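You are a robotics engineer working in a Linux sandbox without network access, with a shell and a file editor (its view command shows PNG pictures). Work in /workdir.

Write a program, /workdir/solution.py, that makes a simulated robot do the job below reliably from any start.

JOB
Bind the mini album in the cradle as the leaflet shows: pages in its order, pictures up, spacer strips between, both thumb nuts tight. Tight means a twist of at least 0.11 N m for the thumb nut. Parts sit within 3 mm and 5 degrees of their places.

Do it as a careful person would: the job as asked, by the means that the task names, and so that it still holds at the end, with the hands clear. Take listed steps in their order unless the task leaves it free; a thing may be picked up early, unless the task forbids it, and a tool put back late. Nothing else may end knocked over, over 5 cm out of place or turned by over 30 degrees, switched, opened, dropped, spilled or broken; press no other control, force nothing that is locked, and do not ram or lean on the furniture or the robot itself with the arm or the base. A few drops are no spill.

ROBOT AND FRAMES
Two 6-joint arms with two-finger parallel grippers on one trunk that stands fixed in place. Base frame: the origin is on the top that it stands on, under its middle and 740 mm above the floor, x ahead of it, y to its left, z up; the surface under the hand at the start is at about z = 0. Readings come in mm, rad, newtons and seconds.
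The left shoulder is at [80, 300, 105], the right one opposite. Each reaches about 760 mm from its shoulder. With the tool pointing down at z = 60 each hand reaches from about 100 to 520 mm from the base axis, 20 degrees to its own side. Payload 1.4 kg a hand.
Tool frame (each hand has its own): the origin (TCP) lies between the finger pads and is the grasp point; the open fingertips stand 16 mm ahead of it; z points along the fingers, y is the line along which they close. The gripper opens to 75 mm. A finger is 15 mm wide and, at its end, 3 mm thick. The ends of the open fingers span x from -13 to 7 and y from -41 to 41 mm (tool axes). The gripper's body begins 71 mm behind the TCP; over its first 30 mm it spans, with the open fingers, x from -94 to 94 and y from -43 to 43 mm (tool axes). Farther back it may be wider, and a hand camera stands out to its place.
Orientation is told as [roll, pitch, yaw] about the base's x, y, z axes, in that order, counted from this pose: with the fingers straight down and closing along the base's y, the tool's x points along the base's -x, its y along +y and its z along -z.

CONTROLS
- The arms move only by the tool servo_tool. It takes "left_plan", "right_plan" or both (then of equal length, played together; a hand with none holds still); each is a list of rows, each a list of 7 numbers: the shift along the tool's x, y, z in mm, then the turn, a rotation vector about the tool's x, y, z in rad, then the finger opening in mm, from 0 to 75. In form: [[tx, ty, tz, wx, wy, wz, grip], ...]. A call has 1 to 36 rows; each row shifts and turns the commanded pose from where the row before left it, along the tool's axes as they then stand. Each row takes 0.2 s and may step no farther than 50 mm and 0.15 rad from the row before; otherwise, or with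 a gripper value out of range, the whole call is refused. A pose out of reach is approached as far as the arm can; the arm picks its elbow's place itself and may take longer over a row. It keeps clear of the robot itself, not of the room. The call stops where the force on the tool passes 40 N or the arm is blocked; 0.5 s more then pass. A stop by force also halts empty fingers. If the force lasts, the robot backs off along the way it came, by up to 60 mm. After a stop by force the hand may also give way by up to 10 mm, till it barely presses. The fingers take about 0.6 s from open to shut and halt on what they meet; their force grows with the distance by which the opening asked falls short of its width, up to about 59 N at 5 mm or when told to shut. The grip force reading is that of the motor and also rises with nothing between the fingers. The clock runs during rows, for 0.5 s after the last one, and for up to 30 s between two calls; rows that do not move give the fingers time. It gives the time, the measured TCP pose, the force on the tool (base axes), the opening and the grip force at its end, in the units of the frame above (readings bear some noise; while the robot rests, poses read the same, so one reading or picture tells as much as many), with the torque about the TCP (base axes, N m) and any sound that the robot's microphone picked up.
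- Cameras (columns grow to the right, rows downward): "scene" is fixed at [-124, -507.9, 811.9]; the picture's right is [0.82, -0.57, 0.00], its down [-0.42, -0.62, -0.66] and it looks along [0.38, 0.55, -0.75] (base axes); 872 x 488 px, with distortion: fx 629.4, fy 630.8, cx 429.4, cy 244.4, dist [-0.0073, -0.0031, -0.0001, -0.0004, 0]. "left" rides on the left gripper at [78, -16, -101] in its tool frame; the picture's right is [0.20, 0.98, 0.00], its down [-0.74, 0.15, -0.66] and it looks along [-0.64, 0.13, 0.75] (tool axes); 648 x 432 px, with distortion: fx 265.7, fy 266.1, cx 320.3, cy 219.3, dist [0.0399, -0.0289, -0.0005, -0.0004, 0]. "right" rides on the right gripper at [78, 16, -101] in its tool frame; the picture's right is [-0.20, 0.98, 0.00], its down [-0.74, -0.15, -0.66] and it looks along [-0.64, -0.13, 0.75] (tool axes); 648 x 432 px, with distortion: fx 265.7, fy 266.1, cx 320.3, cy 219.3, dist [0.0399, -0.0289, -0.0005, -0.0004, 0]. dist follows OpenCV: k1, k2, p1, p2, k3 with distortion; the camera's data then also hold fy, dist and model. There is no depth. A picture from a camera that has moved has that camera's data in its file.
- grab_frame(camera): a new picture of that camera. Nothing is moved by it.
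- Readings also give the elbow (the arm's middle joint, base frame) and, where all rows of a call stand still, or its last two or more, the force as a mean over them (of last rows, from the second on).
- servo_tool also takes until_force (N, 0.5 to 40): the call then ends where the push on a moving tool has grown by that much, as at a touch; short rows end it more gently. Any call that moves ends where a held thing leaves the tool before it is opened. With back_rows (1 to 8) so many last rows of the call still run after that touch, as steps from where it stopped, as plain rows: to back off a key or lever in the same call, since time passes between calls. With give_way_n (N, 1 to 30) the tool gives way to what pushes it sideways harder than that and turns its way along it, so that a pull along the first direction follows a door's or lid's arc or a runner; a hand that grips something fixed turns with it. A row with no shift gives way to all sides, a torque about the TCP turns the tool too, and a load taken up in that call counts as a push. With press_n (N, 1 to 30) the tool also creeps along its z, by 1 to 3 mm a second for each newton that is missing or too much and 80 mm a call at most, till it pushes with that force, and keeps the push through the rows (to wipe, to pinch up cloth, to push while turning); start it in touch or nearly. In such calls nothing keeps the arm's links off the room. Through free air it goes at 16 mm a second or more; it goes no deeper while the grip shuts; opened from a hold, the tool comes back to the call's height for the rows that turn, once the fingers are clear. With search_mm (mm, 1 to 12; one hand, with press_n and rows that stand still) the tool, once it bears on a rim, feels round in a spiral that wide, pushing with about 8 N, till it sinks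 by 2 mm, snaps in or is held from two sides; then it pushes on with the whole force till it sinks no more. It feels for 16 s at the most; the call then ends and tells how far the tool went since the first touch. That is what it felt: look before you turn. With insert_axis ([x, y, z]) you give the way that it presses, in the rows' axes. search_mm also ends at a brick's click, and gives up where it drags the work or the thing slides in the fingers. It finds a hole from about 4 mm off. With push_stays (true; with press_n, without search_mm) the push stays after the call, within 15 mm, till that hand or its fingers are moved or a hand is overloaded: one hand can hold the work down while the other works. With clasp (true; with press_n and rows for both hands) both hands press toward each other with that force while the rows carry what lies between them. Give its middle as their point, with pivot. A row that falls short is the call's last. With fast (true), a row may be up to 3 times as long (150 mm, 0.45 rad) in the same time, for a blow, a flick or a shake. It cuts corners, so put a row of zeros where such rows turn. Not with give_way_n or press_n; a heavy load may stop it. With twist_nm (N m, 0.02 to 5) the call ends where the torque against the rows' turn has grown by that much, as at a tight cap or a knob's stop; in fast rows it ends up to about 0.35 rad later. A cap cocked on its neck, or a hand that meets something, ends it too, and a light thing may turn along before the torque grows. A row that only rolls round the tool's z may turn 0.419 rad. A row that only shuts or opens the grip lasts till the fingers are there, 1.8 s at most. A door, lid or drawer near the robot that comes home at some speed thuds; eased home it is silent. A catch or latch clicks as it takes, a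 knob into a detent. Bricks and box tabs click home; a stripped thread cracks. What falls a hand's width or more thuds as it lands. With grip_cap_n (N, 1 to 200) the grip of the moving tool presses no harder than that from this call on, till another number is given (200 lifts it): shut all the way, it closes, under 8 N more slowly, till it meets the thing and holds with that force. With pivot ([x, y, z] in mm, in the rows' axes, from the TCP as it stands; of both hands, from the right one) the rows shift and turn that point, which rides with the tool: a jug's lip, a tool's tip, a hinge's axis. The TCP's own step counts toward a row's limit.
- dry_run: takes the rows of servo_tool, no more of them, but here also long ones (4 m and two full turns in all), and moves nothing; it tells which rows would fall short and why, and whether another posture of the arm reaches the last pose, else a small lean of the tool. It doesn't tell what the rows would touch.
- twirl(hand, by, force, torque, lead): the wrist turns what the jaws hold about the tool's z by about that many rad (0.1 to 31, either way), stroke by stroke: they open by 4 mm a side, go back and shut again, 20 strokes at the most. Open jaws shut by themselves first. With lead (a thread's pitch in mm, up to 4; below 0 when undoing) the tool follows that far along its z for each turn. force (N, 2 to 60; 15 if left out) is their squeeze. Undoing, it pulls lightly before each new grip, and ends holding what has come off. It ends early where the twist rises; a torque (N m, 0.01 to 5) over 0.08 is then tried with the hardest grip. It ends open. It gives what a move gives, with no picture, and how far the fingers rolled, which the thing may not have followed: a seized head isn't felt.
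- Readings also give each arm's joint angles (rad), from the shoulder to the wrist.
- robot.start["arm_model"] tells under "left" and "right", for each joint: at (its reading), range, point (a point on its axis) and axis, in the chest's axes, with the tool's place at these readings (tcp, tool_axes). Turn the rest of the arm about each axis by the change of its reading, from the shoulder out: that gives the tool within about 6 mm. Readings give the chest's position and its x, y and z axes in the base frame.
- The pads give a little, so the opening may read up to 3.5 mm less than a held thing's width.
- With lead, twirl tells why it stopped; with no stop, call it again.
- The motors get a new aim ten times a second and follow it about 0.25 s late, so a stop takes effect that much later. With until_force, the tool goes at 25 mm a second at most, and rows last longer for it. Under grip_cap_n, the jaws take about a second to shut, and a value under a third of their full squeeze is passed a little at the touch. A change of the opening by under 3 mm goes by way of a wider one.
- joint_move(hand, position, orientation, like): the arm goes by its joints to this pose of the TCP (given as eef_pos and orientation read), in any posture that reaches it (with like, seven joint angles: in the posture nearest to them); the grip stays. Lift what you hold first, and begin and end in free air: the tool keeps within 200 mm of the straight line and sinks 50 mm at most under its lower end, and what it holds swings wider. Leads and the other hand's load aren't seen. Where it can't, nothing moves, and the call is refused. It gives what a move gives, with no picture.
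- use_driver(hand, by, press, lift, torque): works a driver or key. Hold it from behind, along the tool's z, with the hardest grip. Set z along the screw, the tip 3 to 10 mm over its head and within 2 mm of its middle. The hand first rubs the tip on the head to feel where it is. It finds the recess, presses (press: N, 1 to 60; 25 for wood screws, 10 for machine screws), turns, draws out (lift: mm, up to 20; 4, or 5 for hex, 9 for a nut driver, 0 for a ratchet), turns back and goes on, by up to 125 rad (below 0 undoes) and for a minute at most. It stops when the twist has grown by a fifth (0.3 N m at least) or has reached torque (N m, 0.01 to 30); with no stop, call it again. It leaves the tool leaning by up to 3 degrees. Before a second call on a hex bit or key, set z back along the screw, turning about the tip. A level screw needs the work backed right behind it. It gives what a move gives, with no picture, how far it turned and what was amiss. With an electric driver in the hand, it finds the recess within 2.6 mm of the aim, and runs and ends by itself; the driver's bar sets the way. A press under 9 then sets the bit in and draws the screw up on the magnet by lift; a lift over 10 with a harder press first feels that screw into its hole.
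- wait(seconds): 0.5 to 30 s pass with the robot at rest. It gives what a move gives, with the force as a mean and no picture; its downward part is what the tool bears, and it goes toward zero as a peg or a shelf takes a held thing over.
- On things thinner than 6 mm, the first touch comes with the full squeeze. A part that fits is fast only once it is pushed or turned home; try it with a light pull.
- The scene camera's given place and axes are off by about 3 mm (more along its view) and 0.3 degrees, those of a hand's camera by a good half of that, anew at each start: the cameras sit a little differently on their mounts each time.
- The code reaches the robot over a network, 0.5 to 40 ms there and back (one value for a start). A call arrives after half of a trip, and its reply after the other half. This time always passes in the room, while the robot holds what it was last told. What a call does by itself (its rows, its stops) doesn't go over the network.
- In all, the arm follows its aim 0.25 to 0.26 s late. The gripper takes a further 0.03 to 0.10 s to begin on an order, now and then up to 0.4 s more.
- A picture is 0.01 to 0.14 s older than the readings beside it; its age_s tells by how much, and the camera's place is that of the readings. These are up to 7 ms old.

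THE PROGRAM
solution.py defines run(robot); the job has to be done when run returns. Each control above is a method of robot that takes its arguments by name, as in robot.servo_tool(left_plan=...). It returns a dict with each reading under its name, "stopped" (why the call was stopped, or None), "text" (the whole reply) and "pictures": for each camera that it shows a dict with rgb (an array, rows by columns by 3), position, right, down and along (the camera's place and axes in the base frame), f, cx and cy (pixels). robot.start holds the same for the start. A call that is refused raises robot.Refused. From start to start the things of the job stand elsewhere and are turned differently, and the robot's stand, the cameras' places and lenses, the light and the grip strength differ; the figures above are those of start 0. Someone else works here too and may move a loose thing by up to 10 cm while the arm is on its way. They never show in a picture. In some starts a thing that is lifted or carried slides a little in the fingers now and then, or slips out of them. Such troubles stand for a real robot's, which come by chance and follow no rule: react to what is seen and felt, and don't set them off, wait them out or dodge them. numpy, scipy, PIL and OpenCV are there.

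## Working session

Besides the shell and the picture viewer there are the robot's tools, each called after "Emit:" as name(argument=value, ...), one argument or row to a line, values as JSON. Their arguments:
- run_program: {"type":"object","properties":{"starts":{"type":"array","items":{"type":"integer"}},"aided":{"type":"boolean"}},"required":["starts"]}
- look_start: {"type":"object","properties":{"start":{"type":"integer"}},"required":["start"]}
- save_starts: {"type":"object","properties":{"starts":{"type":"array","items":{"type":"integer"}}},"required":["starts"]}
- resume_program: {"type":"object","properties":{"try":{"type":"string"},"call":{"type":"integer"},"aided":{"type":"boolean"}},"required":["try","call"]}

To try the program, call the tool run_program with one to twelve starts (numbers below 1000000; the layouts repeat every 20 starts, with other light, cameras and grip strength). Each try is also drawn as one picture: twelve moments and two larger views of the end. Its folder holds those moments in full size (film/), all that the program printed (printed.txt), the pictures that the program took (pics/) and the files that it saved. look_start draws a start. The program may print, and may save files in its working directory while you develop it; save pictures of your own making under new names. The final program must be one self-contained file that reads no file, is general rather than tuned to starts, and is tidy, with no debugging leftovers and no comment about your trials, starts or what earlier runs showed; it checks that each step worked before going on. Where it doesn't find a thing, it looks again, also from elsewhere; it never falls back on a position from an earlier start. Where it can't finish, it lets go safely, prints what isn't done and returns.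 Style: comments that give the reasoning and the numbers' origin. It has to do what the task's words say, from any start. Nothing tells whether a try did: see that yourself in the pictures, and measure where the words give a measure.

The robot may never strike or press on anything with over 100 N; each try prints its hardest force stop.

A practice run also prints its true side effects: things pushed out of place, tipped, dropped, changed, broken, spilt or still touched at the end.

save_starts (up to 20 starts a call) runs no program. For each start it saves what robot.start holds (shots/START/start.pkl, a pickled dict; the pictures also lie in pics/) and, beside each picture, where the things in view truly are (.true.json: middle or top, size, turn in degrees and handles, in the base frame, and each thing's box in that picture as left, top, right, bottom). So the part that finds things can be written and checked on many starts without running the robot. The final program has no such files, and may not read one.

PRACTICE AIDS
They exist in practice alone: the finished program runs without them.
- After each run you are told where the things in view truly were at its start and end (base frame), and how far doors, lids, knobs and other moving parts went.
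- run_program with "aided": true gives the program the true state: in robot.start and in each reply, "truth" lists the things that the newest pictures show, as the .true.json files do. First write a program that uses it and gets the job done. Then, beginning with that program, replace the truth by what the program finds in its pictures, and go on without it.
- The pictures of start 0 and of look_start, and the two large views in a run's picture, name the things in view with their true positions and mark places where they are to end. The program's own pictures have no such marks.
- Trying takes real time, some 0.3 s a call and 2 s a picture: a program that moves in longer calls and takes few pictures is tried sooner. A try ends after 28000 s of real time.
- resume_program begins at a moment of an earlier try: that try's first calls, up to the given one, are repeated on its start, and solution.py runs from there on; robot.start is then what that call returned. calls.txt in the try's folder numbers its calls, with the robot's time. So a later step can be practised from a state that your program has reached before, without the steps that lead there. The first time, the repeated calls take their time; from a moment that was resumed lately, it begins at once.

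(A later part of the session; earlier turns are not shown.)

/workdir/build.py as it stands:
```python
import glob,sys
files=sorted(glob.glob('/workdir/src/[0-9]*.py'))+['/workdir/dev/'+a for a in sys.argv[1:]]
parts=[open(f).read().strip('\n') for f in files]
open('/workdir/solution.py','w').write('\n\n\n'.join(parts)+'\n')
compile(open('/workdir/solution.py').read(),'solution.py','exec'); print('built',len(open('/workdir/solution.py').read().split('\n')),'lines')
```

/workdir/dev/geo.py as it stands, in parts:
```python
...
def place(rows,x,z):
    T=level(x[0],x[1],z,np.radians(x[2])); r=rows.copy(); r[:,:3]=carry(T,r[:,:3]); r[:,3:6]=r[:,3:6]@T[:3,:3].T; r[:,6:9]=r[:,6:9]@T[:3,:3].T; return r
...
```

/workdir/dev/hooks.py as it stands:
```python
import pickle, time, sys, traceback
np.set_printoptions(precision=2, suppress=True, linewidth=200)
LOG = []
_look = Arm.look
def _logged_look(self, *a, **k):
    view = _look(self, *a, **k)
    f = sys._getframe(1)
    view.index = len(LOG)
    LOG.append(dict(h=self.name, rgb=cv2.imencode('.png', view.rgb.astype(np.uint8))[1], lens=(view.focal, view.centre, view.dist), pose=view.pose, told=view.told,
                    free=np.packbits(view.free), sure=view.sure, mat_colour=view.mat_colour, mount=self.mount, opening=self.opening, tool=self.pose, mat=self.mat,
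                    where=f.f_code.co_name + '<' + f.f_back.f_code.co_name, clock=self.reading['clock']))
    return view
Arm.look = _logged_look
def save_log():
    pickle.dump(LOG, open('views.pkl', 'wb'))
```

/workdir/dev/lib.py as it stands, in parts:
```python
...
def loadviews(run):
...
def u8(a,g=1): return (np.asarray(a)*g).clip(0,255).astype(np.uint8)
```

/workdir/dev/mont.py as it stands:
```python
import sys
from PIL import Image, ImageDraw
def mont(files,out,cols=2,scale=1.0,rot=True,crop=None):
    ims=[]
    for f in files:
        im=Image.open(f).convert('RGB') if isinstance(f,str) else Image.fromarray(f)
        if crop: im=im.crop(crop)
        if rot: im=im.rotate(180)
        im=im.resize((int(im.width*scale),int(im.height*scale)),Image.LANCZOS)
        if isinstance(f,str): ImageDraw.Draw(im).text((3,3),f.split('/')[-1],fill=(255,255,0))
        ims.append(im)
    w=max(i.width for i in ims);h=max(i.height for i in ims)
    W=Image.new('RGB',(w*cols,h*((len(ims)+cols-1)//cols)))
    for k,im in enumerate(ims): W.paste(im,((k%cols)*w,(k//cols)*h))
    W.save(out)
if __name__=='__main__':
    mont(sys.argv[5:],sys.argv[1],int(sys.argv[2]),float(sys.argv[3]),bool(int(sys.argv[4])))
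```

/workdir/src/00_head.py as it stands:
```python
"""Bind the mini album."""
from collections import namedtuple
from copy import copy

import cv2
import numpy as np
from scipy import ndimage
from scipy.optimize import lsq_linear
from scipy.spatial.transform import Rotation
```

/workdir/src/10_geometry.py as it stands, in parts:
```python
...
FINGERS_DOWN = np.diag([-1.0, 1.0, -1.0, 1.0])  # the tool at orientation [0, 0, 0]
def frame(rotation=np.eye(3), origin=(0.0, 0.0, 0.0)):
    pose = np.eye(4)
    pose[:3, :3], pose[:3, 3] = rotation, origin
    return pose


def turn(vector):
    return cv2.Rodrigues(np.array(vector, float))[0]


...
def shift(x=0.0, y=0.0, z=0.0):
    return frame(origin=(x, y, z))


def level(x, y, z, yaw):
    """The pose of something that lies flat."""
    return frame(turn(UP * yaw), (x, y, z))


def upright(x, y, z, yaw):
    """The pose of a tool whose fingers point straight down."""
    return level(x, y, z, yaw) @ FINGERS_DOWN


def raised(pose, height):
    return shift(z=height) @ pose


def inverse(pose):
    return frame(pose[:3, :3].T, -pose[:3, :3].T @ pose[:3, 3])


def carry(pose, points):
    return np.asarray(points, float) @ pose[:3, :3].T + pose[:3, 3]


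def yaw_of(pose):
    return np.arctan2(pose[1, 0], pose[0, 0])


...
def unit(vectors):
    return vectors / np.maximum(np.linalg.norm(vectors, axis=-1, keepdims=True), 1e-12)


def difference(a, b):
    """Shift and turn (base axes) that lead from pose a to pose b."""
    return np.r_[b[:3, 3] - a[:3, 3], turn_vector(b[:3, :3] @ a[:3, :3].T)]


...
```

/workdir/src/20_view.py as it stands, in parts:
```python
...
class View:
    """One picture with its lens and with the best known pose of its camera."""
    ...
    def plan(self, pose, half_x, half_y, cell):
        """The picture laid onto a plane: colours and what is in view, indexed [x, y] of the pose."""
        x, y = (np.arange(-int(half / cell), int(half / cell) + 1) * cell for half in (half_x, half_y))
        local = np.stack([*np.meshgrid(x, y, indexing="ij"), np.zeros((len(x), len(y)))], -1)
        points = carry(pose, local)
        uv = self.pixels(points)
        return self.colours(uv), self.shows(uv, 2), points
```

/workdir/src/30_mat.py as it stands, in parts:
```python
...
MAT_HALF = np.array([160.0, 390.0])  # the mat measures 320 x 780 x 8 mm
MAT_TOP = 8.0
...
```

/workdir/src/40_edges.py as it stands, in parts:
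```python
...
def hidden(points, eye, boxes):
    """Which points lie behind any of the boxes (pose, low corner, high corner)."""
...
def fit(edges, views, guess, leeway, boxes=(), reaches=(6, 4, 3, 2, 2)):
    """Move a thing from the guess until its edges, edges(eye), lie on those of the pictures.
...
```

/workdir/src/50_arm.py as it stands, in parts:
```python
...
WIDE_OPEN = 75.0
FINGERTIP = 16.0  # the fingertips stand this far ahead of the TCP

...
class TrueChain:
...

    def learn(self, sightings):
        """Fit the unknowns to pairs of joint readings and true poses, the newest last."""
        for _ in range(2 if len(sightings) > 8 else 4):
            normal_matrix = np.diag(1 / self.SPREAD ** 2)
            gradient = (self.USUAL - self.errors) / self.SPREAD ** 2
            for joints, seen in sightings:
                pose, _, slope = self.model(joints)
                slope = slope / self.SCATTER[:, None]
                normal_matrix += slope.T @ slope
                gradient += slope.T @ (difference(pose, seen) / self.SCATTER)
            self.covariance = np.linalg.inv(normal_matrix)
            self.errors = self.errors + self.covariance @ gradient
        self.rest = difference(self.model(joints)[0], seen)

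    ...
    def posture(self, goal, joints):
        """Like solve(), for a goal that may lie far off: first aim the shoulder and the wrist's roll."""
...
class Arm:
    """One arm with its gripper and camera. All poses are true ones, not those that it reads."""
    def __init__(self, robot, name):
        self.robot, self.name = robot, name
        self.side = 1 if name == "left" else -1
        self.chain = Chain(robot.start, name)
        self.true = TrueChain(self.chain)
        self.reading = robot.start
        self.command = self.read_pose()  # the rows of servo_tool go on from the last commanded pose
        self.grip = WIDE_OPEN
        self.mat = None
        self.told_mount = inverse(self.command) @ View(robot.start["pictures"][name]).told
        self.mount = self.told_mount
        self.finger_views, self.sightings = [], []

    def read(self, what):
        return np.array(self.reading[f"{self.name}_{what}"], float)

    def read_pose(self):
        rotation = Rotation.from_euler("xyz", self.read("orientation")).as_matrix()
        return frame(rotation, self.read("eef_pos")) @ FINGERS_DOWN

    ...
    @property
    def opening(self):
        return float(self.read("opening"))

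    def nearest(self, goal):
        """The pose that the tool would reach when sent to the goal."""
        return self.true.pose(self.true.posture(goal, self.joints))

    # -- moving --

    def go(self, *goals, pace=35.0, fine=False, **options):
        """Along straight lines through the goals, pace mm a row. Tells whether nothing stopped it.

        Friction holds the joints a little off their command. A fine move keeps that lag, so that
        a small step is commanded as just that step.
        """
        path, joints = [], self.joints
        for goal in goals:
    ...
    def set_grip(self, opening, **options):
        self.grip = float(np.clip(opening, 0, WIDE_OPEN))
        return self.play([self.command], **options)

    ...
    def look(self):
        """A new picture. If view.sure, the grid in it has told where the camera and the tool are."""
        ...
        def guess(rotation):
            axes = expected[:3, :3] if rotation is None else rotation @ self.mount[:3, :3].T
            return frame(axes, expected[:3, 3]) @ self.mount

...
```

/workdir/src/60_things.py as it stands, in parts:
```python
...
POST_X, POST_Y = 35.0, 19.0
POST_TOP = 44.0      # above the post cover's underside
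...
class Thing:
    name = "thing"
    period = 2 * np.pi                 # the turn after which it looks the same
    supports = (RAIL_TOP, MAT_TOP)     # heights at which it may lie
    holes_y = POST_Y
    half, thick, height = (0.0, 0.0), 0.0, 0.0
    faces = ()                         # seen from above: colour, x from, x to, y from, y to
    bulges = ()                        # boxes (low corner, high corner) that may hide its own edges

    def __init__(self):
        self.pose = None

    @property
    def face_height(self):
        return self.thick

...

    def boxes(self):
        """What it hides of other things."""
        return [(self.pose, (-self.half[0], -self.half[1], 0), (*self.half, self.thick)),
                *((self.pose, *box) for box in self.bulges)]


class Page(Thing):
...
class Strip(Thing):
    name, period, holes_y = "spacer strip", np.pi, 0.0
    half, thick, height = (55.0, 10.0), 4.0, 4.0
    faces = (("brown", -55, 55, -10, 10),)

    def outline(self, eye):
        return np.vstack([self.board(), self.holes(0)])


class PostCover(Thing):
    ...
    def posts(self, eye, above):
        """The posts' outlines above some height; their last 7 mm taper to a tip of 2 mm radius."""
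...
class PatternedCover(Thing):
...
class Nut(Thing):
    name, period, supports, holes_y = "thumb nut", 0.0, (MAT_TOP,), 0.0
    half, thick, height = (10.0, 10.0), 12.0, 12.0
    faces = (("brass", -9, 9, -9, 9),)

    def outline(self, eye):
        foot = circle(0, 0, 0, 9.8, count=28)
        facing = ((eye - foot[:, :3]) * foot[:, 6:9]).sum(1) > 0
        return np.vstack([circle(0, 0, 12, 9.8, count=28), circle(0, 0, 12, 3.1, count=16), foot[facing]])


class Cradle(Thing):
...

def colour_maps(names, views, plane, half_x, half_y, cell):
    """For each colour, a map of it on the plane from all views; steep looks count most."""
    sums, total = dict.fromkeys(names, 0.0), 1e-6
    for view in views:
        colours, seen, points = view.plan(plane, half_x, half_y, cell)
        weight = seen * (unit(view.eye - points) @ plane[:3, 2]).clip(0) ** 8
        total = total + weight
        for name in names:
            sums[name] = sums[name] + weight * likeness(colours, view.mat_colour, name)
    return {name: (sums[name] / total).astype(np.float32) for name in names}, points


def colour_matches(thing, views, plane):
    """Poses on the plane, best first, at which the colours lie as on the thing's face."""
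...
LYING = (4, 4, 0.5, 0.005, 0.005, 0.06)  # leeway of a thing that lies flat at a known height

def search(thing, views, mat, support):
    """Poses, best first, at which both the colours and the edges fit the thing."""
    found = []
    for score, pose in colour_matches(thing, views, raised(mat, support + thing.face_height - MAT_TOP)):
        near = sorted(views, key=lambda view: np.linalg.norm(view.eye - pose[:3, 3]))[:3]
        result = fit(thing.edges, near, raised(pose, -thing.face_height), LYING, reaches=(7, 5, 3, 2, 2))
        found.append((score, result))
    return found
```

View /tmp/a.png

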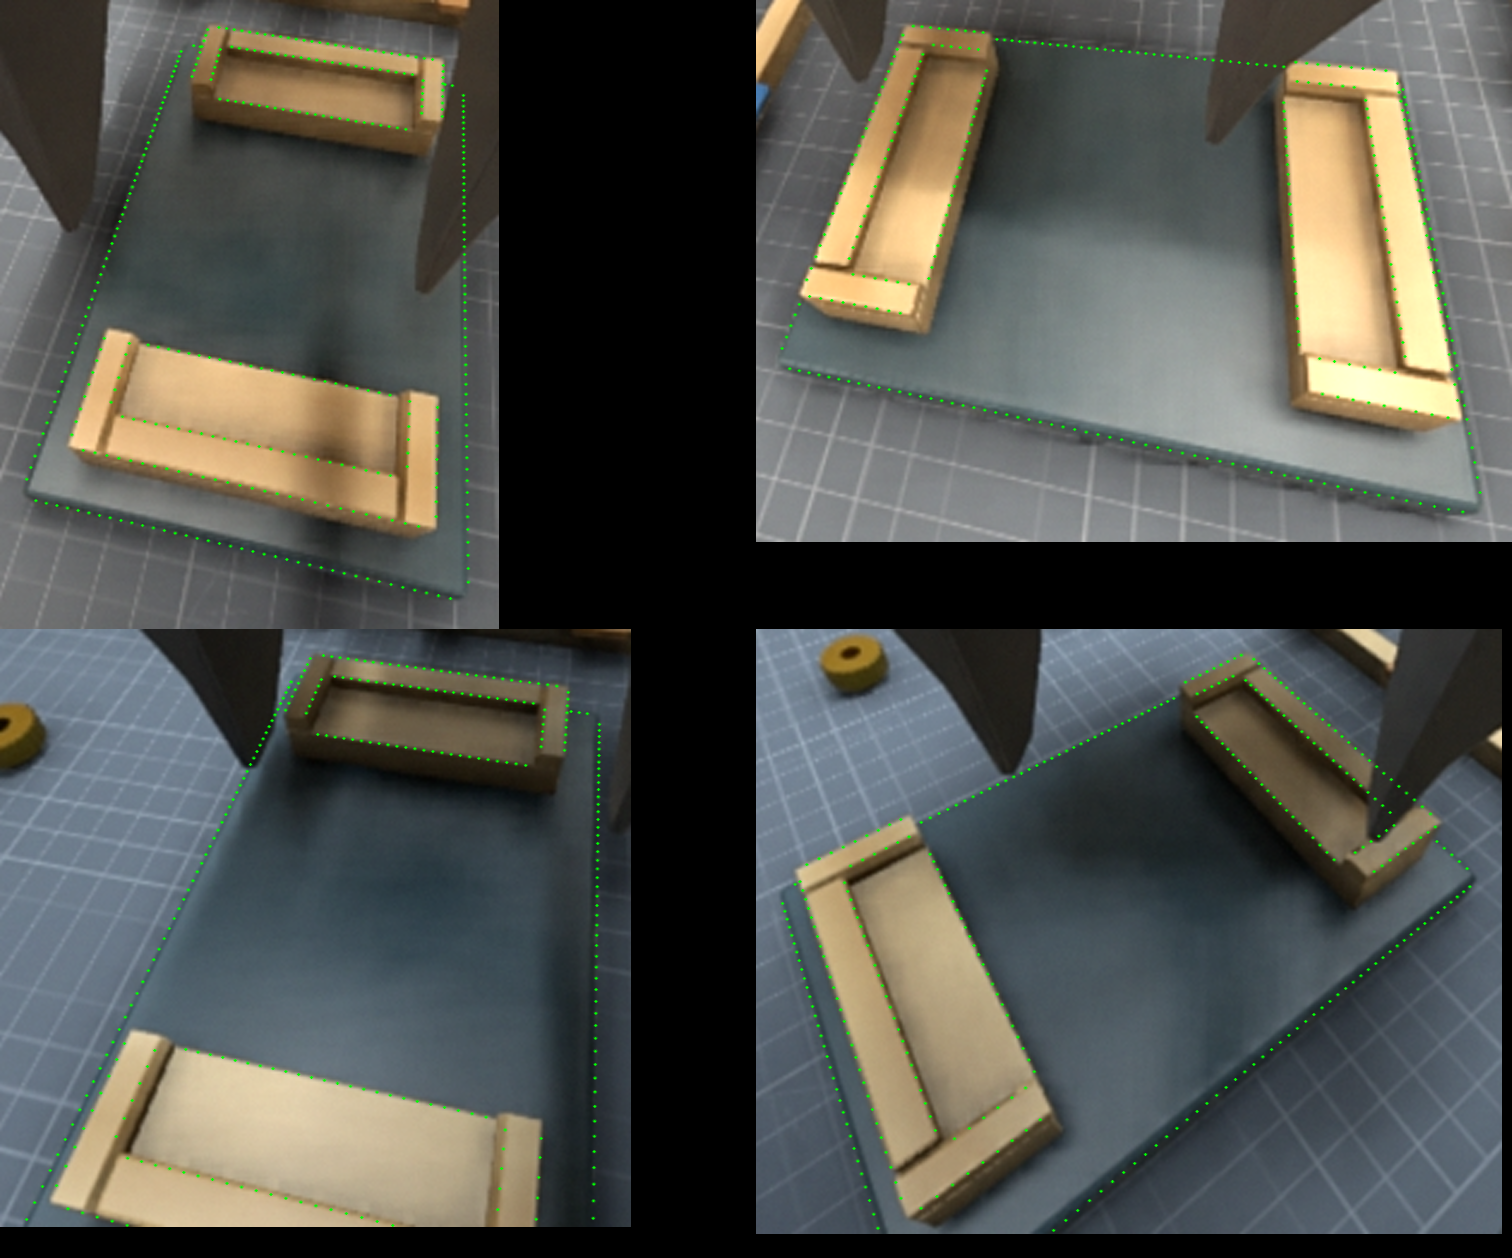

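```bash
cd /workdir; cat > /tmp/u.py <<'E'
import sys,time; sys.path.insert(0,'/workdir/dev')
from lib import *
ims=[]
for s in (2,14):
    V=loadviews(f'006_start{s}'); mat=V[-1].mat
    lean=np.radians(25)
    pl=mat@frame(turn((0,-(np.pi/2-lean),0)),(183,0,-8))@shift(148)
    for v in V[9:11]:
        c,seen,p=v.plan(pl,170,230,.7); ims.append(u8(c*(.5+.5*seen[...,None]))[::-1,::-1])
mont(ims,'/tmp/a.png',2,rot=False)
E
python /tmp/u.py
```

```text
(no output)
```

View /tmp/a.png

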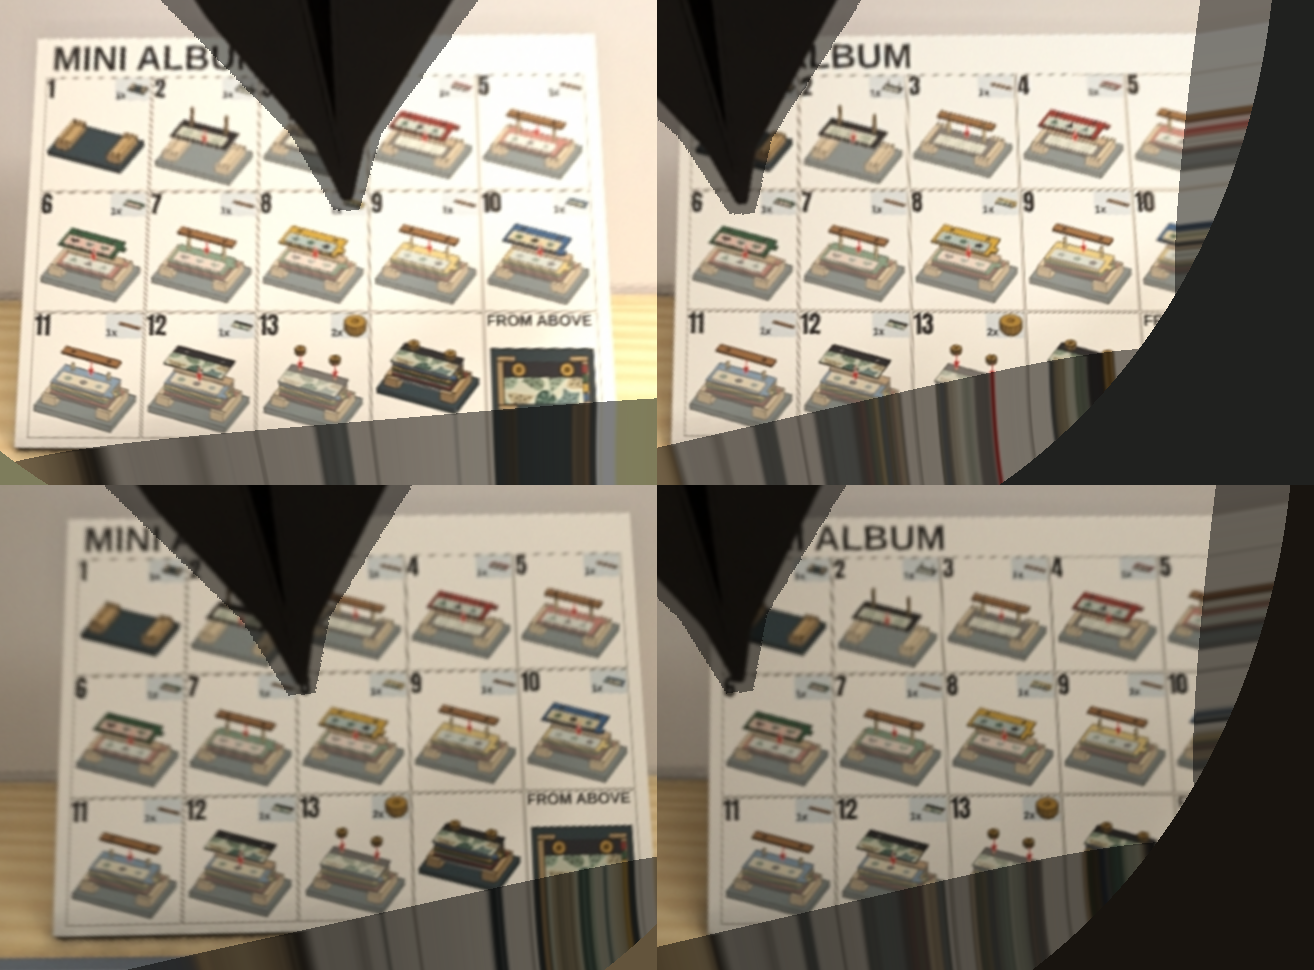

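```bash
cd /workdir; cat > src/65_leaflet.py <<'E'
# ---------------------------------------------------------------------------
# The leaflet
# ---------------------------------------------------------------------------

PAGE_COLOURS = ("red", "yellow", "green", "blue")


def page_order(views, mat):
    """The pages' colours in the order of the leaflet's steps, or None if they are not plain.

    Each step draws its new part in full colour and the earlier ones faded, so a page's step is
    where its colour is strongest: a bar of about 40 x 4 mm that sinks a little to the right.
    """
    # The sheet stands 25 mm behind the mat and leans back by 25 degrees; x runs up it, y to the left.
    sheet = mat @ frame(turn((0, np.radians(-65), 0)), (MAT_HALF[0] + 25, 0, -MAT_TOP)) @ shift(170)
    up, left = np.mgrid[-10:11, -22:23]
    bar = (np.abs(up - 0.15 * left) < 2.5) & (np.abs(left) <= 20)
    strength = dict.fromkeys(PAGE_COLOURS, 0.0)
    for view in views:
        colours, seen, _ = view.plan(sheet, 150, 260, 1.0)
        if seen.mean() < 0.1:
            continue
        paper = np.median(colours[seen], axis=0)
        logs = np.log(colours.clip(0) / paper + 0.05)
        hue = np.stack([logs[..., 0] - logs[..., 1], logs[..., 2] - logs[..., 1]], -1)
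        for name in PAGE_COLOURS:
            way = unit(np.array(COLOURS[name][:2]))
            pure = (hue @ way - 1.5 * np.abs(hue @ (way[1], -way[0]))).clip(0, 0.6) * seen
            strength[name] = np.maximum(strength[name], cv2.filter2D(pure, -1, bar / bar.sum()))
    places = {}
    for name, image in strength.items():
        if np.max(image) < 0.1:
            return None
        places[name] = np.array(np.unravel_index(image.argmax(), image.shape))
        elsewhere = np.linalg.norm(np.moveaxis(np.indices(image.shape), 0, -1) - places[name], axis=-1) > 45
        print(name, places[name], image.max(), image[elsewhere].max())
        if image.max() < 1.25 * image[elsewhere].max():
            return None
    top = max(place[0] for place in places.values())
    return sorted(places, key=lambda name: (round((top - places[name][0]) / 82), -places[name][1]))  # rows: 82 mm
E
cat > /tmp/u.py <<'E'
import sys,time; sys.path.insert(0,'/workdir/dev')
from lib import *
for s in (1,2,13,14,19,27):
    V=loadviews(f'006_start{s}'); mat=V[-1].mat
    print(s,page_order(V[9:11],mat))
E
python /tmp/u.py; grep -ho '"name": "[a-z ]*"' shots/*/pics/*.true.json | sort | uniq -c
```

```text
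red [212 189] 0.40189414418644354 0.1693656702533199
yellow [131 264] 0.45164228214935626 0.22268368252350634
green [129 422] 0.23696934673231973 0.0953953546477781
blue [133 105] 0.22664743544714722 0.15551035836074167
1 ['red', 'green', 'yellow', 'blue']
red [214 195] 0.37096056397145194 0.15780361496439158
yellow [133 271] 0.4207173550042657 0.20762062881303328
green [131 424] 0.17318961865130625 0.06793091664549977
blue [ 21 203] 0.14345026562823224 0.12658315441838175
2 None
red [214 220] 0.3871492522473492 0.1772300708790772
yellow [134 294] 0.4396113446478835 0.22481350393200927
green [132 446] 0.18979451462699123 0.10417879249829844
blue [138 134] 0.1854798795601258 0.10797448091608097
13 ['red', 'green', 'yellow', 'blue']
red [216 172] 0.3390228754056292 0.15380765361663296
yellow [134 246] 0.40192270441861844 0.20851396840251446
green [131 398] 0.1550311615915671 0.10694884569427335
blue [ 24 174] 0.15069005994948023 0.14865561042574943
14 None
red [214 188] 0.37378012429988927 0.16518778231964082
yellow [134 263] 0.43191285345960606 0.20984931359268094
green [132 413] 0.19858127758635763 0.09436986299154762
blue [135 103] 0.19663757862451636 0.14652888107019174
19 ['red', 'green', 'yellow', 'blue']
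red [213 186] 0.350231093519598 0.15305589718786886
yellow [133 261] 0.4128497058589946 0.221443213384389
green [132 411] 0.18021731293371132 0.10958445523232312
blue [135  99] 0.1697711559716423 0.13164817877979404
27 ['red', 'green', 'yellow', 'blue']
    240 "name": "album page"
     60 "name": "binding cradle"
    120 "name": "drying rest"
     60 "name": "patterned cover"
     60 "name": "post cover"
    300 "name": "spacer strip"
    120 "name": "thumb nut"
```

```bash
cd /workdir; python - <<'E'
s=open('src/65_leaflet.py').read()
s=s.replace('''    up, left = np.mgrid[-10:11, -22:23]
    bar = (np.abs(up - 0.15 * left) < 2.5) & (np.abs(left) <= 20)
''','''    up, left = np.mgrid[-14:15, -20:21]
    bar, above = (np.abs(up - 0.15 * left - height) < 2.5 for height in (0, 9))
''')
s=s.replace('''        for name in PAGE_COLOURS:
            way''','''        blank = cv2.filter2D(np.exp(logs.mean(-1)).clip(0, 0.9) / 0.9, -1, above / above.sum())
        for name in PAGE_COLOURS:
            way''')
s=s.replace('cv2.filter2D(pure, -1, bar / bar.sum()))','cv2.filter2D(pure, -1, bar / bar.sum()) * blank ** 3)')
s=s.replace('''        logs = np.log(colours.clip(0) / paper + 0.05)''','''        logs = np.log(colours.clip(0) / paper + 0.15)''')
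s=s.replace('< 0.1:\n            return None','< 0.05:\n            return None')
open('src/65_leaflet.py','w').write(s)
E
python /tmp/u.py
```

```text
red [212 188] 0.342983903399969 0.09995669423708102
yellow [131 264] 0.40813276979834456 0.16686679200717114
green [129 422] 0.18981850399251982 0.060602171904545206
blue [133 105] 0.18130053103594396 0.09327767175778402
1 ['red', 'green', 'yellow', 'blue']
red [214 196] 0.3168303249895677 0.10708345732447744
yellow [133 271] 0.3728085314832851 0.15548703392121024
green [131 424] 0.1400879557544352 0.036275903990595514
blue [134 111] 0.1032733213437336 0.08040983781440894
2 ['red', 'green', 'yellow', 'blue']
red [214 220] 0.3430918246122773 0.10453897847300674
yellow [134 294] 0.3978670640263521 0.1739775521006685
green [132 446] 0.1506973326526157 0.05422440832651361
blue [138 134] 0.14878217851415215 0.07291883132138605
13 ['red', 'green', 'yellow', 'blue']
red [216 172] 0.28841149771566194 0.10468784559756789
yellow [134 246] 0.34609034890114054 0.17796028619826287
green [131 398] 0.12719233690027743 0.05727415386676883
blue [138  84] 0.12093434078122797 0.0896192827033369
14 ['red', 'green', 'yellow', 'blue']
red [214 188] 0.31581237767054776 0.10189627573102358
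yellow [134 263] 0.38403256046320655 0.17756854555654616
green [132 413] 0.1607611959149814 0.052924698204090154
blue [135 103] 0.1580928829165102 0.08777093884513135
19 ['red', 'green', 'yellow', 'blue']
red [213 186] 0.29670700770206215 0.09947758761664668
yellow [133 261] 0.3613555809557663 0.1728287565054285
green [132 411] 0.14695918274668865 0.05857310635209409
blue [135  99] 0.1382659402506295 0.08174215946813145
27 ['red', 'green', 'yellow', 'blue']
```

```bash
cd /workdir; cat > src/65_leaflet.py <<'E'
# ---------------------------------------------------------------------------
# The leaflet
# ---------------------------------------------------------------------------

PAGE_COLOURS = ("red", "yellow", "green", "blue")
# The steps stand five to a row, 78 mm apart, in rows 82 mm apart. Steps 4, 6, 8 and 10 add a page.
PAGE_STEPS = [(-82 * ((step - 1) // 5), -78 * ((step - 1) % 5)) for step in (4, 6, 8, 10)]


def page_order(views, mat):
    """The pages' colours in the order of the leaflet's steps, or None if they are not plain.

    A step draws its new part in full colour over the faded earlier ones: a page shows as a bar
    of about 40 x 5 mm that sinks a little to the right, with blank paper above it.
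    """
    # The sheet stands some 25 mm behind the mat and leans back by 25 degrees; x runs up it, y to the left.
    sheet = mat @ frame(turn((0, np.radians(-65), 0)), (MAT_HALF[0] + 25, 0, -MAT_TOP)) @ shift(170)
    up, left = np.mgrid[-14:15, -20:21]
    bar, above = (np.abs(up - 0.15 * left - height) < 2.5 for height in (0, 9))
    strength = {name: np.zeros((301, 601)) for name in PAGE_COLOURS}
    for view in views:
        colours, seen, _ = view.plan(sheet, 150, 300, 1.0)
        if not seen.any():
            continue
        logs = np.log(colours.clip(0) / np.median(colours[seen], axis=0) + 0.15)
        hue = np.stack([logs[..., 0] - logs[..., 1], logs[..., 2] - logs[..., 1]], -1)
        blank = cv2.filter2D(np.exp(logs.mean(-1)).clip(0, 0.9) / 0.9, -1, above / above.sum()) ** 3
        for name in PAGE_COLOURS:
            way = unit(np.array(COLOURS[name][:2]))
            pure = (hue @ way - 1.5 * np.abs(hue @ (way[1], -way[0]))).clip(0, 0.6) * seen
            bars = ndimage.maximum_filter(cv2.filter2D(pure, -1, bar / bar.sum()) * blank, 15)
            strength[name] = np.maximum(strength[name], bars)
    # An order is as good as its weakest page, wherever the sheet's steps are laid on the pictures.
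    offsets = np.array(PAGE_STEPS) - PAGE_STEPS[2]
    shifted = {(name, k): ndimage.shift(strength[name], -offset, order=0)
               for name in PAGE_COLOURS for k, offset in enumerate(offsets)}
    (second, _), (best, order) = sorted((np.min([shifted[name, k] for k, name in enumerate(order)], 0).max(), order)
                                        for order in permutations(PAGE_COLOURS))[-2:]
    print(best, second)
    return order if best > max(0.05, 2 * second) else None
E
sed -i 's/^from copy import copy/from copy import copy\nfrom itertools import permutations/' src/00_head.py; python /tmp/u.py; sed -i '/print(best, second)/d' src/65_leaflet.py
```

```text
0.17480687323664576 0.04093563988829627
1 ('red', 'green', 'yellow', 'blue')
0.09178468501782708 0.03071481926084402
2 ('red', 'green', 'yellow', 'blue')
0.14462503685212358 0.03606100279055871
13 ('red', 'green', 'yellow', 'blue')
0.12332125807324915 0.03719971048555459
14 ('red', 'green', 'yellow', 'blue')
0.15320055687230572 0.04019260532702522
19 ('red', 'green', 'yellow', 'blue')
0.13689309682354095 0.036659791991571405
27 ('red', 'green', 'yellow', 'blue')
```

```bash
cd /workdir; python - <<'E'
s=open('src/60_things.py').read()
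a=s.index('def search(')
s=s[:a]+'''def fit_around(thing, views, guess, leeway, boxes=(), spread=5.0):
    """Like fit(), but where that ends on the wrong edges, try again from places around the guess."""
    best = fit(thing.edges, views, guess, leeway, boxes)
    if best.share < 0.75:
        for x, y in product((-spread, 0, spread), repeat=2):
            result = fit(thing.edges, views, guess @ shift(x, y), leeway, boxes)
            best = max(best, result, key=lambda r: r.share * min(r.count, thing.least_count))
    return best


def search(thing, views, mat, support, taken):
    """The poses, best first, where colours and edges fit the thing lying at that height, clear of those taken."""
    found = []
    for score, pose in colour_matches(thing, views, raised(mat, support + thing.face_height - MAT_TOP)):
        if not any(other.covers(pose) for other in taken):
            near = sorted(views, key=lambda view: np.linalg.norm(view.eye - pose[:3, 3]))[:3]
            result = fit_around(thing, near, raised(pose, -thing.face_height), LYING)
            if thing.is_shown_by(result):
                found.append((score + result.share, result.pose))
    return [pose for _, pose in sorted(found, key=lambda pair: -pair[0])]
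'''
s=s.replace('''    def boxes(self):''','''    def is_shown_by(self, result):
        """With the right pose 75 to 99 % of the samples meet an edge, with a wrong one up to about half."""
        return result.share > 0.62 and result.count >= self.least_count

    def covers(self, pose):
        return self.pose is not None and np.all(np.abs((inverse(self.pose) @ pose)[:2, 3]) < self.half)

    def boxes(self):''')
s=s.replace('''    holes_y = POST_Y
''','''    holes_y = POST_Y
    least_count = 50                   # so many samples of its edges must be in view
    depth = 2.5                        # the fingertips reach this far below its underside
''',1)
s=s.replace('''    half, thick, height = (10.0, 10.0), 12.0, 12.0
''','''    half, thick, height = (10.0, 10.0), 12.0, 12.0
    least_count, depth = 25, -3.5
''')
s=s.replace('''    half, thick, height = (55.0, 10.0), 4.0, 4.0
''','''    half, thick, height = (55.0, 10.0), 4.0, 4.0
    depth = 1.0
''')
s=s.replace('''def colour_maps(''','''class Album(Thing):
    """The post cover with what is stacked on it so far."""

    def __init__(self, cover):
        super().__init__()
        self.cover, self.parts = cover, []
        self.half = cover.half

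    @property
    def thick(self):
        return sum(part.thick for part in self.parts)

    def seat(self, part, height=None):
        """Where a part belongs in the album's frame, by default as the next one."""
        return shift(0, POST_Y - part.holes_y, self.thick if height is None else height)

    def edges(self, eye):
        """The posts, and more faintly the upper two parts, which have half a millimetre of play on them."""
        rows, height, boxes = [self.cover.posts(eye, self.thick)], self.thick, []
        for part in self.parts[:-3:-1]:
            height -= part.thick
            seat = self.seat(part, height)
            own = part.edges(carry(inverse(seat), eye))
            own = own[own[:, 2] < 10]
            own[:, :3] = carry(seat, own[:, :3])
            own[:, 10] *= 1.0 if part is self.cover else 0.1
            rows.append(own[~hidden(own[:, :3], eye, boxes)])
            boxes += part.boxes(seat)
        return np.vstack(rows)


def colour_maps(''')
s=s.replace('''    def boxes(self):
        """What it hides of other things."""
        return [(self.pose, (-self.half[0], -self.half[1], 0), (*self.half, self.thick)),
                *((self.pose, *box) for box in self.bulges)]''','''    def boxes(self, pose):
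        """What it hides of other things, with a margin for the blur of its own edges."""
        half = np.array(self.half) + 0.8
        return [(pose, (*-half, 0), (*half, self.thick)), *((pose, *box) for box in self.bulges)]''')
open('src/60_things.py','w').write(s)
s=open('src/50_arm.py').read()
s=s.replace('''    # -- moving --
''','''    def strain(self, goal):
        """0 for a pose well within reach, AT_LIMIT where a joint is at its end, then plus the rad that it misses by."""
        joints = self.true.posture(goal, self.joints)
        error = difference(goal, self.true.pose(joints))
        margin = np.minimum(joints - self.chain.low, self.chain.high - joints).min()
        return np.linalg.norm(error[3:]) + np.linalg.norm(error[:3]) / 100 + max(0, AT_LIMIT - margin)

    # -- moving --
''')
s=s.replace('''FINGERTIP = 16.0 ''','''AT_LIMIT = 0.06   # rad that a joint should keep from its end, to leave room for corrections
FINGERTIP = 16.0 ''')
s=s.replace('''        self.finger_views, self.sightings = [], []
''','''        self.finger_views, self.sightings = [], []
        self.load = self.in_hand = None  # what it holds, and that thing's pose in the tool's frame
''')
open('src/50_arm.py','w').write(s)
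E
sed -i 's/^from itertools import permutations/from itertools import permutations, product/' src/00_head.py
cat > src/70_job.py <<'E'
# ---------------------------------------------------------------------------
# The job
# ---------------------------------------------------------------------------

CLEAR = 90.0      # fingertips and loads travel this high: the posts in the cradle reach up to z = 76
SQUEEZE = 20.0    # N
TOUCH = 10.0      # N; the joints' friction alone changes the vertical force reading by up to 5 N
HELD = (3, 0.6, 1.5, 0.03, 0.08, 0.02)  # leeway of a thing in the fingers: it may slide and pivot between them


class Trouble(Exception):
    """A step did not work."""


def note(*a):
    pass


def grasp_of(thing, yaw, lean):
    """The tool's pose in a thing's frame: across its width, leaning about the line along which it closes."""
    middle = thing.thick / 2
    return (upright(0, 0, middle, yaw) @ frame(turn((0, lean, 0)))
            @ shift(z=middle + thing.depth - FINGERTIP))


def hole_errors(part, goal):
    """The way from each of the part's holes to where it would be at the goal."""
    holes = [(x, part.holes_y, 0) for x in (-POST_X, POST_X)]
    return carry(goal, holes) - carry(part.pose, holes)


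class Job:
    def __init__(self, robot):
        self.robot = robot
        self.left, self.right = self.arms = [Arm(robot, name) for name in ("left", "right")]
        self.mat = None
        self.cradle, self.post_cover, self.top_cover = Cradle(), PostCover(), PatternedCover()
        self.pages = {colour: Page(colour) for colour in PAGE_COLOURS}
        self.strips, self.nuts = [Strip() for _ in range(5)], [Nut() for _ in range(2)]
        self.things = [self.cradle, self.post_cover, self.top_cover, *self.pages.values(), *self.strips, *self.nuts]
        self.album = Album(self.post_cover)
        self.working = None  # the arm that is out of its parking place

    # -- getting about --

    def station(self, arm, distance, height=125):
        """Over the mat's middle line on the arm's own side, its camera looking along the mat."""
        return self.mat @ upright(0, arm.side * distance, height, -arm.side * np.pi / 2)

    def travel(self, arm, goal):
        """Up, across and down to the goal, after the other arm has made way."""
        if self.working not in (None, arm):
            other, self.working = self.working, None
            self.travel(other, self.station(other, 325))
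        self.working = arm
        here, height = arm.pose, CLEAR + FINGERTIP
        way = [goal]
        if np.linalg.norm((goal - here)[:2, 3]) > 12 or np.linalg.norm(difference(here, goal)[3:]) > 0.3:
            way = [raised(pose, height - pose[2, 3]) for pose in (here, goal) if pose[2, 3] < height - 3] + way
        if not arm.go(*way, pace=25 if arm.load else 35):
            raise Trouble(f"the {arm.name} arm was stopped on its way: {arm.reading['stopped']}")

    # -- finding things --

    def find_mat(self):
        self.mat = find_mat(View(self.robot.start["pictures"]["scene"]))
        if self.mat is None:
            raise Trouble("the mat is not to be seen")
        # The scene camera misplaces the mat by up to 20 mm, the hand at its start pose by about 3 mm.
        self.left.mat = self.mat
        if self.left.look().sure:
            self.mat = shift(*(self.left.read_pose() - self.left.pose)[:2, 3]) @ self.mat
        for arm in self.arms:
            arm.mat, arm.sightings = self.mat, []
            arm.look()

    def survey(self):
        views = []
        for arm in (self.right, self.left):
            for distance in (325, 195, 80):
                self.travel(arm, self.station(arm, distance))
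                views.append(arm.look())
        return [view for view in views if view.sure]

    def find(self, things, views):
        """Give each of these things the best pose that no other thing has taken."""
        for thing in things:
            thing.pose = None
        for thing in things:
            for support in thing.supports:
                if thing.pose is None:
                    alike = [other for other in things if other.name == thing.name and other.pose is None]
                    for other, pose in zip(alike, search(thing, views, self.mat, support, self.things)):
                        other.pose = pose

    def read_leaflet(self):
        arm, views = self.left, []
        arm.grip = 0.0  # shut fingers hide less of it
        for y in (-40, 130):
            self.travel(arm, self.mat @ frame(turn((0, -0.7, 0)), (100, y, 220)) @ FINGERS_DOWN)
            views.append(arm.look())
        arm.grip = WIDE_OPEN
        return page_order(views, self.mat)

    # -- planning --

    def over_seat(self, arm, part, in_hand, height):
        """The tool's pose that holds the part this high over the album's underside, and its strain.

        At the end of its reach the tool cannot point straight down. The part may then roll a
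        little about the line of its holes, which still lets it slide down the posts.
        """
        options = []
        for roll in (0, 0.05, -0.05, 0.1, -0.1):
            holes = frame(turn((roll, 0, 0)), (0, POST_Y, height))
            goal = self.album.pose @ holes @ shift(y=-part.holes_y) @ inverse(in_hand)
            options.append((arm.strain(goal) + 0.4 * abs(roll), goal))
            if options[-1][0] < 0.02:
                break
        return min(options, key=lambda option: option[0])

    def plan(self, part):
        """The cost, the arm, the grasp and the part's pose (a strip has two) that suit both taking and placing."""
        options = []
        height = 10 if part is self.post_cover else POST_TOP + 3
        poses = [part.pose @ level(0, 0, 0, yaw) for yaw in np.arange(0, 6, part.period)]
        for lean in (0, 0.12, -0.12, 0.25, -0.25):
            for arm, yaw, pose in product(self.arms, (0, np.pi), poses):
                grasp = grasp_of(part, yaw, lean)
                taking = arm.strain(pose @ grasp)
                if taking < AT_LIMIT + 0.2:
                    placing = self.over_seat(arm, part, inverse(grasp), height)[0]
                    options.append((taking + 3 * placing + 0.15 * abs(lean), arm, grasp, pose))
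            if options and min(option[0] for option in options) < 0.02:
                break
        return min(options, key=lambda option: option[0], default=(np.inf, None, None, None))

    def choose_album_pose(self):
        """The cradle takes the album either way round. The leaflet has the posts on the far side."""
        options = []
        for yaw in (0, np.pi):
            self.album.pose = pose = self.cradle.pose @ level(0, 0, Cradle.ledge, yaw)
            cost = max(self.plan(part)[0] for part in (self.post_cover, self.top_cover, *self.pages.values()))
            options.append((cost - 0.2 * (inverse(self.mat) @ pose)[0, 1], pose))
            note('album option', np.degrees(yaw_of(pose)), cost)
        self.album.pose = min(options, key=lambda option: option[0])[1]

    # -- taking --

    def see_lying(self, arm, thing):
        view = arm.look()
        result = fit_around(thing, [view], thing.pose, LYING)
        note('lying', thing.name, view.sure, result.share, result.count, difference(thing.pose, result.pose))
        if not thing.is_shown_by(result):
            raise Trouble(f"the {thing.name} is no longer where it was")
        thing.pose = result.pose

    def see_held(self, arm):
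        """Measure the load; it may have slid in the fingers. Gives the picture."""
        thing, view = arm.load, arm.look()
        result = fit_around(thing, [view], arm.pose @ arm.in_hand, HELD)
        note('held', thing.name, view.sure, result.share, result.count, difference(arm.in_hand, inverse(arm.pose) @ result.pose), arm.opening, arm.read('contact_force'))
        if not thing.is_shown_by(result):
            raise Trouble(f"the {thing.name} is not in the fingers as it was")
        thing.pose, arm.in_hand = result.pose, inverse(arm.pose) @ result.pose
        return view

    def take(self, arm, thing, grasp):
        def goal(height):
            pose = raised(thing.pose @ grasp, height)
            return frame(arm.nearest(pose)[:3, :3], pose[:3, 3])

        width = 2 * thing.half[1]
        arm.grip = WIDE_OPEN if width > 30 else width + 14
        self.travel(arm, goal(thing.height + 25))
        self.see_lying(arm, thing)
        for attempt in range(4):
            if not arm.go(goal(0), pace=8, fine=attempt > 0, until_force=TOUCH):
                raise Trouble(f"the fingers met something beside the {thing.name}")
            self.see_lying(arm, thing)
            error = (goal(0) - arm.pose)[:3, 3]
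            note('grasp error', error)
            if abs(error[2]) < 0.7 + 0.15 * attempt and np.linalg.norm(error[:2]) < 2:
                break
        arm.set_grip(0, grip_cap_n=SQUEEZE)
        note('shut', arm.opening, arm.read('finger_force'))
        if not width - 4.5 < arm.opening < width + 1.5:
            raise Trouble(f"the fingers did not close on the {thing.name}")
        # Shutting centres and squares the thing between the fingers.
        x, _, z = (inverse(arm.pose) @ thing.pose)[:3, 3]
        arm.load, arm.in_hand = thing, frame(inverse(grasp)[:3, :3], (x, 0, z))
        arm.go(raised(arm.pose, 18), pace=6, fine=True)
        self.see_held(arm)

    def let_go(self, arm, gap):
        """Open by a gap on each side and rise straight up."""
        arm.set_grip(2 * (arm.load.half[1] + gap))
        arm.load = None
        arm.go(raised(arm.pose, 10), raised(arm.pose, CLEAR + FINGERTIP - 8 - arm.pose[2, 3]), pace=15, fine=True)

    # -- stacking --

    def see_album(self, view, boxes=()):
        result = fit_around(self.album, [view], self.album.pose, (1, 1, 0.15, 0.003, 0.003, 0.02), boxes)
        note('album', view.sure, result.share, result.count, difference(self.album.pose, result.pose))
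        if not self.album.is_shown_by(result):
            raise Trouble("the album is no longer where it was")
        self.album.pose = result.pose

    def line_up(self, arm, part, height, tolerance):
        """Hold the part this high with its holes over their places."""
        for attempt in range(10):
            arm.go(self.over_seat(arm, part, arm.in_hand, height)[1], pace=10, fine=True)
            self.see_held(arm)
            errors = hole_errors(part, self.album.pose @ self.album.seat(part, height))
            note('line up', errors.ravel())
            if np.linalg.norm(errors[:, :2], axis=1).max() < tolerance + 0.07 * attempt and np.abs(errors[:, 2]).max() < 1.6:
                return
        raise Trouble(f"the {part.name} could not be lined up")

    def lower(self, arm, part, height):
        """Down to this height in stages, each checked: a part that catches on something stays behind."""
        now = (inverse(self.album.pose) @ part.pose @ shift(y=part.holes_y))[2, 3]
        while now > height + 1:
            aim = max(height, now - (8 if now > POST_TOP - 2 else 14))
            free = arm.go(self.over_seat(arm, part, arm.in_hand, aim)[1], pace=3, fine=True, until_force=TOUCH)
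            self.see_held(arm)
            errors = hole_errors(part, self.album.pose @ self.album.seat(part, aim))
            note('lower', aim, free, errors.ravel())
            if errors[:, 2].min() < -3:
                raise Trouble(f"the {part.name} caught on its way down")
            now = aim

    def seat_post_cover(self, arm):
        part = self.post_cover
        aside = self.over_seat(arm, part, arm.in_hand, 35)[1]
        self.travel(arm, shift(*self.album.pose[:2, 1] * -60) @ aside)
        view = self.see_held(arm)
        result = fit_around(self.cradle, [view], self.cradle.pose, LYING, part.boxes(part.pose))
        note('cradle', result.share, result.count, difference(self.cradle.pose, result.pose))
        self.album.pose = result.pose @ inverse(self.cradle.pose) @ self.album.pose
        self.cradle.pose = result.pose
        arm.go(aside, self.over_seat(arm, part, arm.in_hand, 12)[1], pace=20)
        self.line_up(arm, part, 8.5, 0.5)
        self.lower(arm, part, 0.5)
        self.let_go(arm, 4)

    def thread(self, arm, part):
        aside = self.over_seat(arm, part, arm.in_hand, POST_TOP + 12)[1]
        self.travel(arm, shift(*self.album.pose[:2, 1] * -65) @ aside)
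        self.see_album(self.see_held(arm), part.boxes(part.pose))
        arm.go(aside, self.over_seat(arm, part, arm.in_hand, POST_TOP + 6)[1], pace=20)
        self.line_up(arm, part, POST_TOP + 3, 0.5)
        is_strip = isinstance(part, Strip)
        self.lower(arm, part, self.album.thick + (6 if is_strip else 1.5))
        self.let_go(arm, 2.5 if is_strip else 4)

    def add(self, part):
        cost, arm, grasp, part.pose = self.plan(part)
        note('PLAN', part.name, arm.name, cost, grasp[:3, 0])
        self.take(arm, part, grasp)
        if part is self.post_cover:
            self.seat_post_cover(arm)
        else:
            self.thread(arm, part)
        arm.set_grip(WIDE_OPEN)
        view = arm.look()
        seat = self.album.pose @ self.album.seat(part)
        result = fit_around(part, [view], seat, (1, 1, 3, 0.05, 0.05, 0.02))
        note('seated', result.share, result.count, difference(seat, result.pose))
        part.pose = result.pose
        self.album.parts.append(part)
        self.see_album(view)

    def bind(self):
        self.find_mat()
        self.find(self.things, self.survey())
        order = self.read_leaflet()
        note(order, [thing.name for thing in self.things if thing.pose is None])
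        self.choose_album_pose()
        self.add(self.post_cover)
        for strip, part in zip(self.strips, [*(self.pages[colour] for colour in order), self.top_cover]):
            self.add(strip)
            self.add(part)
E
cat > dev/run0.py <<'E'
NOTES = open('notes.txt', 'w')
def note(*a):
    def f(x):
        if isinstance(x, np.ndarray) and x.shape == (6,) and a[0] not in ('line up', 'lower'): x = x * [1, 1, 1, 57.3, 57.3, 57.3]
        return '%.2f' % x if isinstance(x, float) else ' '.join(str(x).split())
    print('#%d' % (len(LOG) - 1), *map(f, a), file=NOTES, flush=True)
def save_state(job, name):
    robot = job.robot; job.robot = None
    for a in job.arms: a.robot = None
    pickle.dump(job.__dict__ if 0 else flat(job), open(name, 'wb'))
    job.robot = robot
    for a in job.arms: a.robot = robot
def flat(job):
    return dict(mat=job.mat, album=job.album.pose, things=[t.pose for t in job.things], parts=[job.things.index(p) for p in job.album.parts],
                working=job.working and job.working.name,
                arms=[dict(chain=a.chain.__dict__, true={k: v for k, v in a.true.__dict__.items() if k != 'chain'},
                           own={k: v for k, v in a.__dict__.items() if k in ('name', 'side', 'reading', 'command', 'grip', 'mat', 'told_mount', 'mount', 'sightings')}) for a in job.arms])
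def run(robot):
    job = Job(robot)
    try:
        job.bind()
    except Exception:
        print(traceback.format_exc()[-600:])
    save_state(job, 'state.pkl')
    save_log()
E
python build.py hooks.py run0.py
```

```text
built 1357 lines
```

Emit:
run_program(
  starts=[0],
  aided=true,
)

```text
start 0: the program ran to its end; ended at 53 s after 41 calls; force stops 0; side effects: album back is still touched; picture: runs/007_start0/film.png
truly, at the start (base frame, mm): binding cradle middle [230.0, 20.0, 23.0], turned -90.0 degrees; post cover middle [225.0, -295.0, 42.0], turned -90.0 degrees; spacer strip middle [182.0, -145.0, 22.0], turned -89.0 degrees; album page middle [335.0, 181.0, 23.0], turned -87.0 degrees; spacer strip middle [236.0, -145.0, 22.0], turned -92.0 degrees; album page middle [225.0, 331.0, 23.0], turned -89.0 degrees; spacer strip middle [290.0, -145.0, 22.0], turned -90.0 degrees; album page middle [335.0, 331.0, 23.0], turned -91.0 degrees; spacer strip middle [344.0, -145.0, 22.0], turned -88.0 degrees; album page middle [225.0, 181.0, 23.0], turned -93.0 degrees; spacer strip middle [398.0, -145.0, 22.0], turned -91.0 degrees; patterned cover middle [335.0, -295.0, 22.0], turned -92.0 degrees; thumb nut middle [360.0, 55.0, 14.0], turned 90.0 degrees; thumb nut middle [351.0, -30.0, 14.0], turned -4.0 degrees; drying rest middle [280.0, 335.0, 14.0], turned -90.0 degrees; drying rest middle [280.0, -295.0, 14.0], turned -90.0 degrees
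truly, at the end (base frame, mm): binding cradle middle [230.0, 20.0, 23.0], turned -90.0 degrees; post cover middle [230.0, 20.0, 56.0], turned -90.0 degrees; spacer strip middle [182.0, -145.0, 22.0], turned -89.0 degrees; album page middle [335.0, 181.0, 23.0], turned -87.0 degrees; spacer strip middle [236.0, -145.0, 22.0], turned -92.0 degrees; album page middle [225.0, 331.0, 23.0], turned -89.0 degrees; spacer strip middle [290.0, -145.0, 22.0], turned -90.0 degrees; album page middle [335.0, 331.0, 23.0], turned -91.0 degrees; spacer strip middle [344.0, -145.0, 22.0], turned -88.0 degrees; album page middle [225.0, 181.0, 23.0], turned -93.0 degrees; spacer strip middle [398.0, -145.0, 22.0], turned -91.0 degrees; patterned cover middle [335.0, -295.0, 22.0], turned -92.0 degrees; thumb nut middle [360.0, 55.0, 14.0], turned 90.0 degrees; thumb nut middle [351.0, -30.0, 14.0], turned -4.0 degrees; project board middle [290.0, 20.0, 4.0], turned -90.0 degrees; drying rest middle [280.0, 335.0, 14.0], turned -90.0 degrees
Traceback (most recent call last):
  File "solution.py", line 1352, in run
    job.bind()
    ~~~~~~~~^^
  File "solution.py", line 1309, in bind
    self.add(self.post_cover)
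    ~~~~~~~~^^^^^^^^^^^^^^^^^
  File "solution.py", line 1291, in add
    self.seat_post_cover(arm)
    ~~~~~~~~~~~~~~~~~~~~^^^^^
  File "solution.py", line 1273, in seat_post_cover
    self.lower(arm, part, 0.5)
    ~~~~~~~~~~^^^^^^^^^^^^^^^^
  File "solution.py", line 1259, in lower
    raise Trouble(f"the {part.name} caught on its way down")
<run_path>.Trouble: the post cover caught on its way down
```

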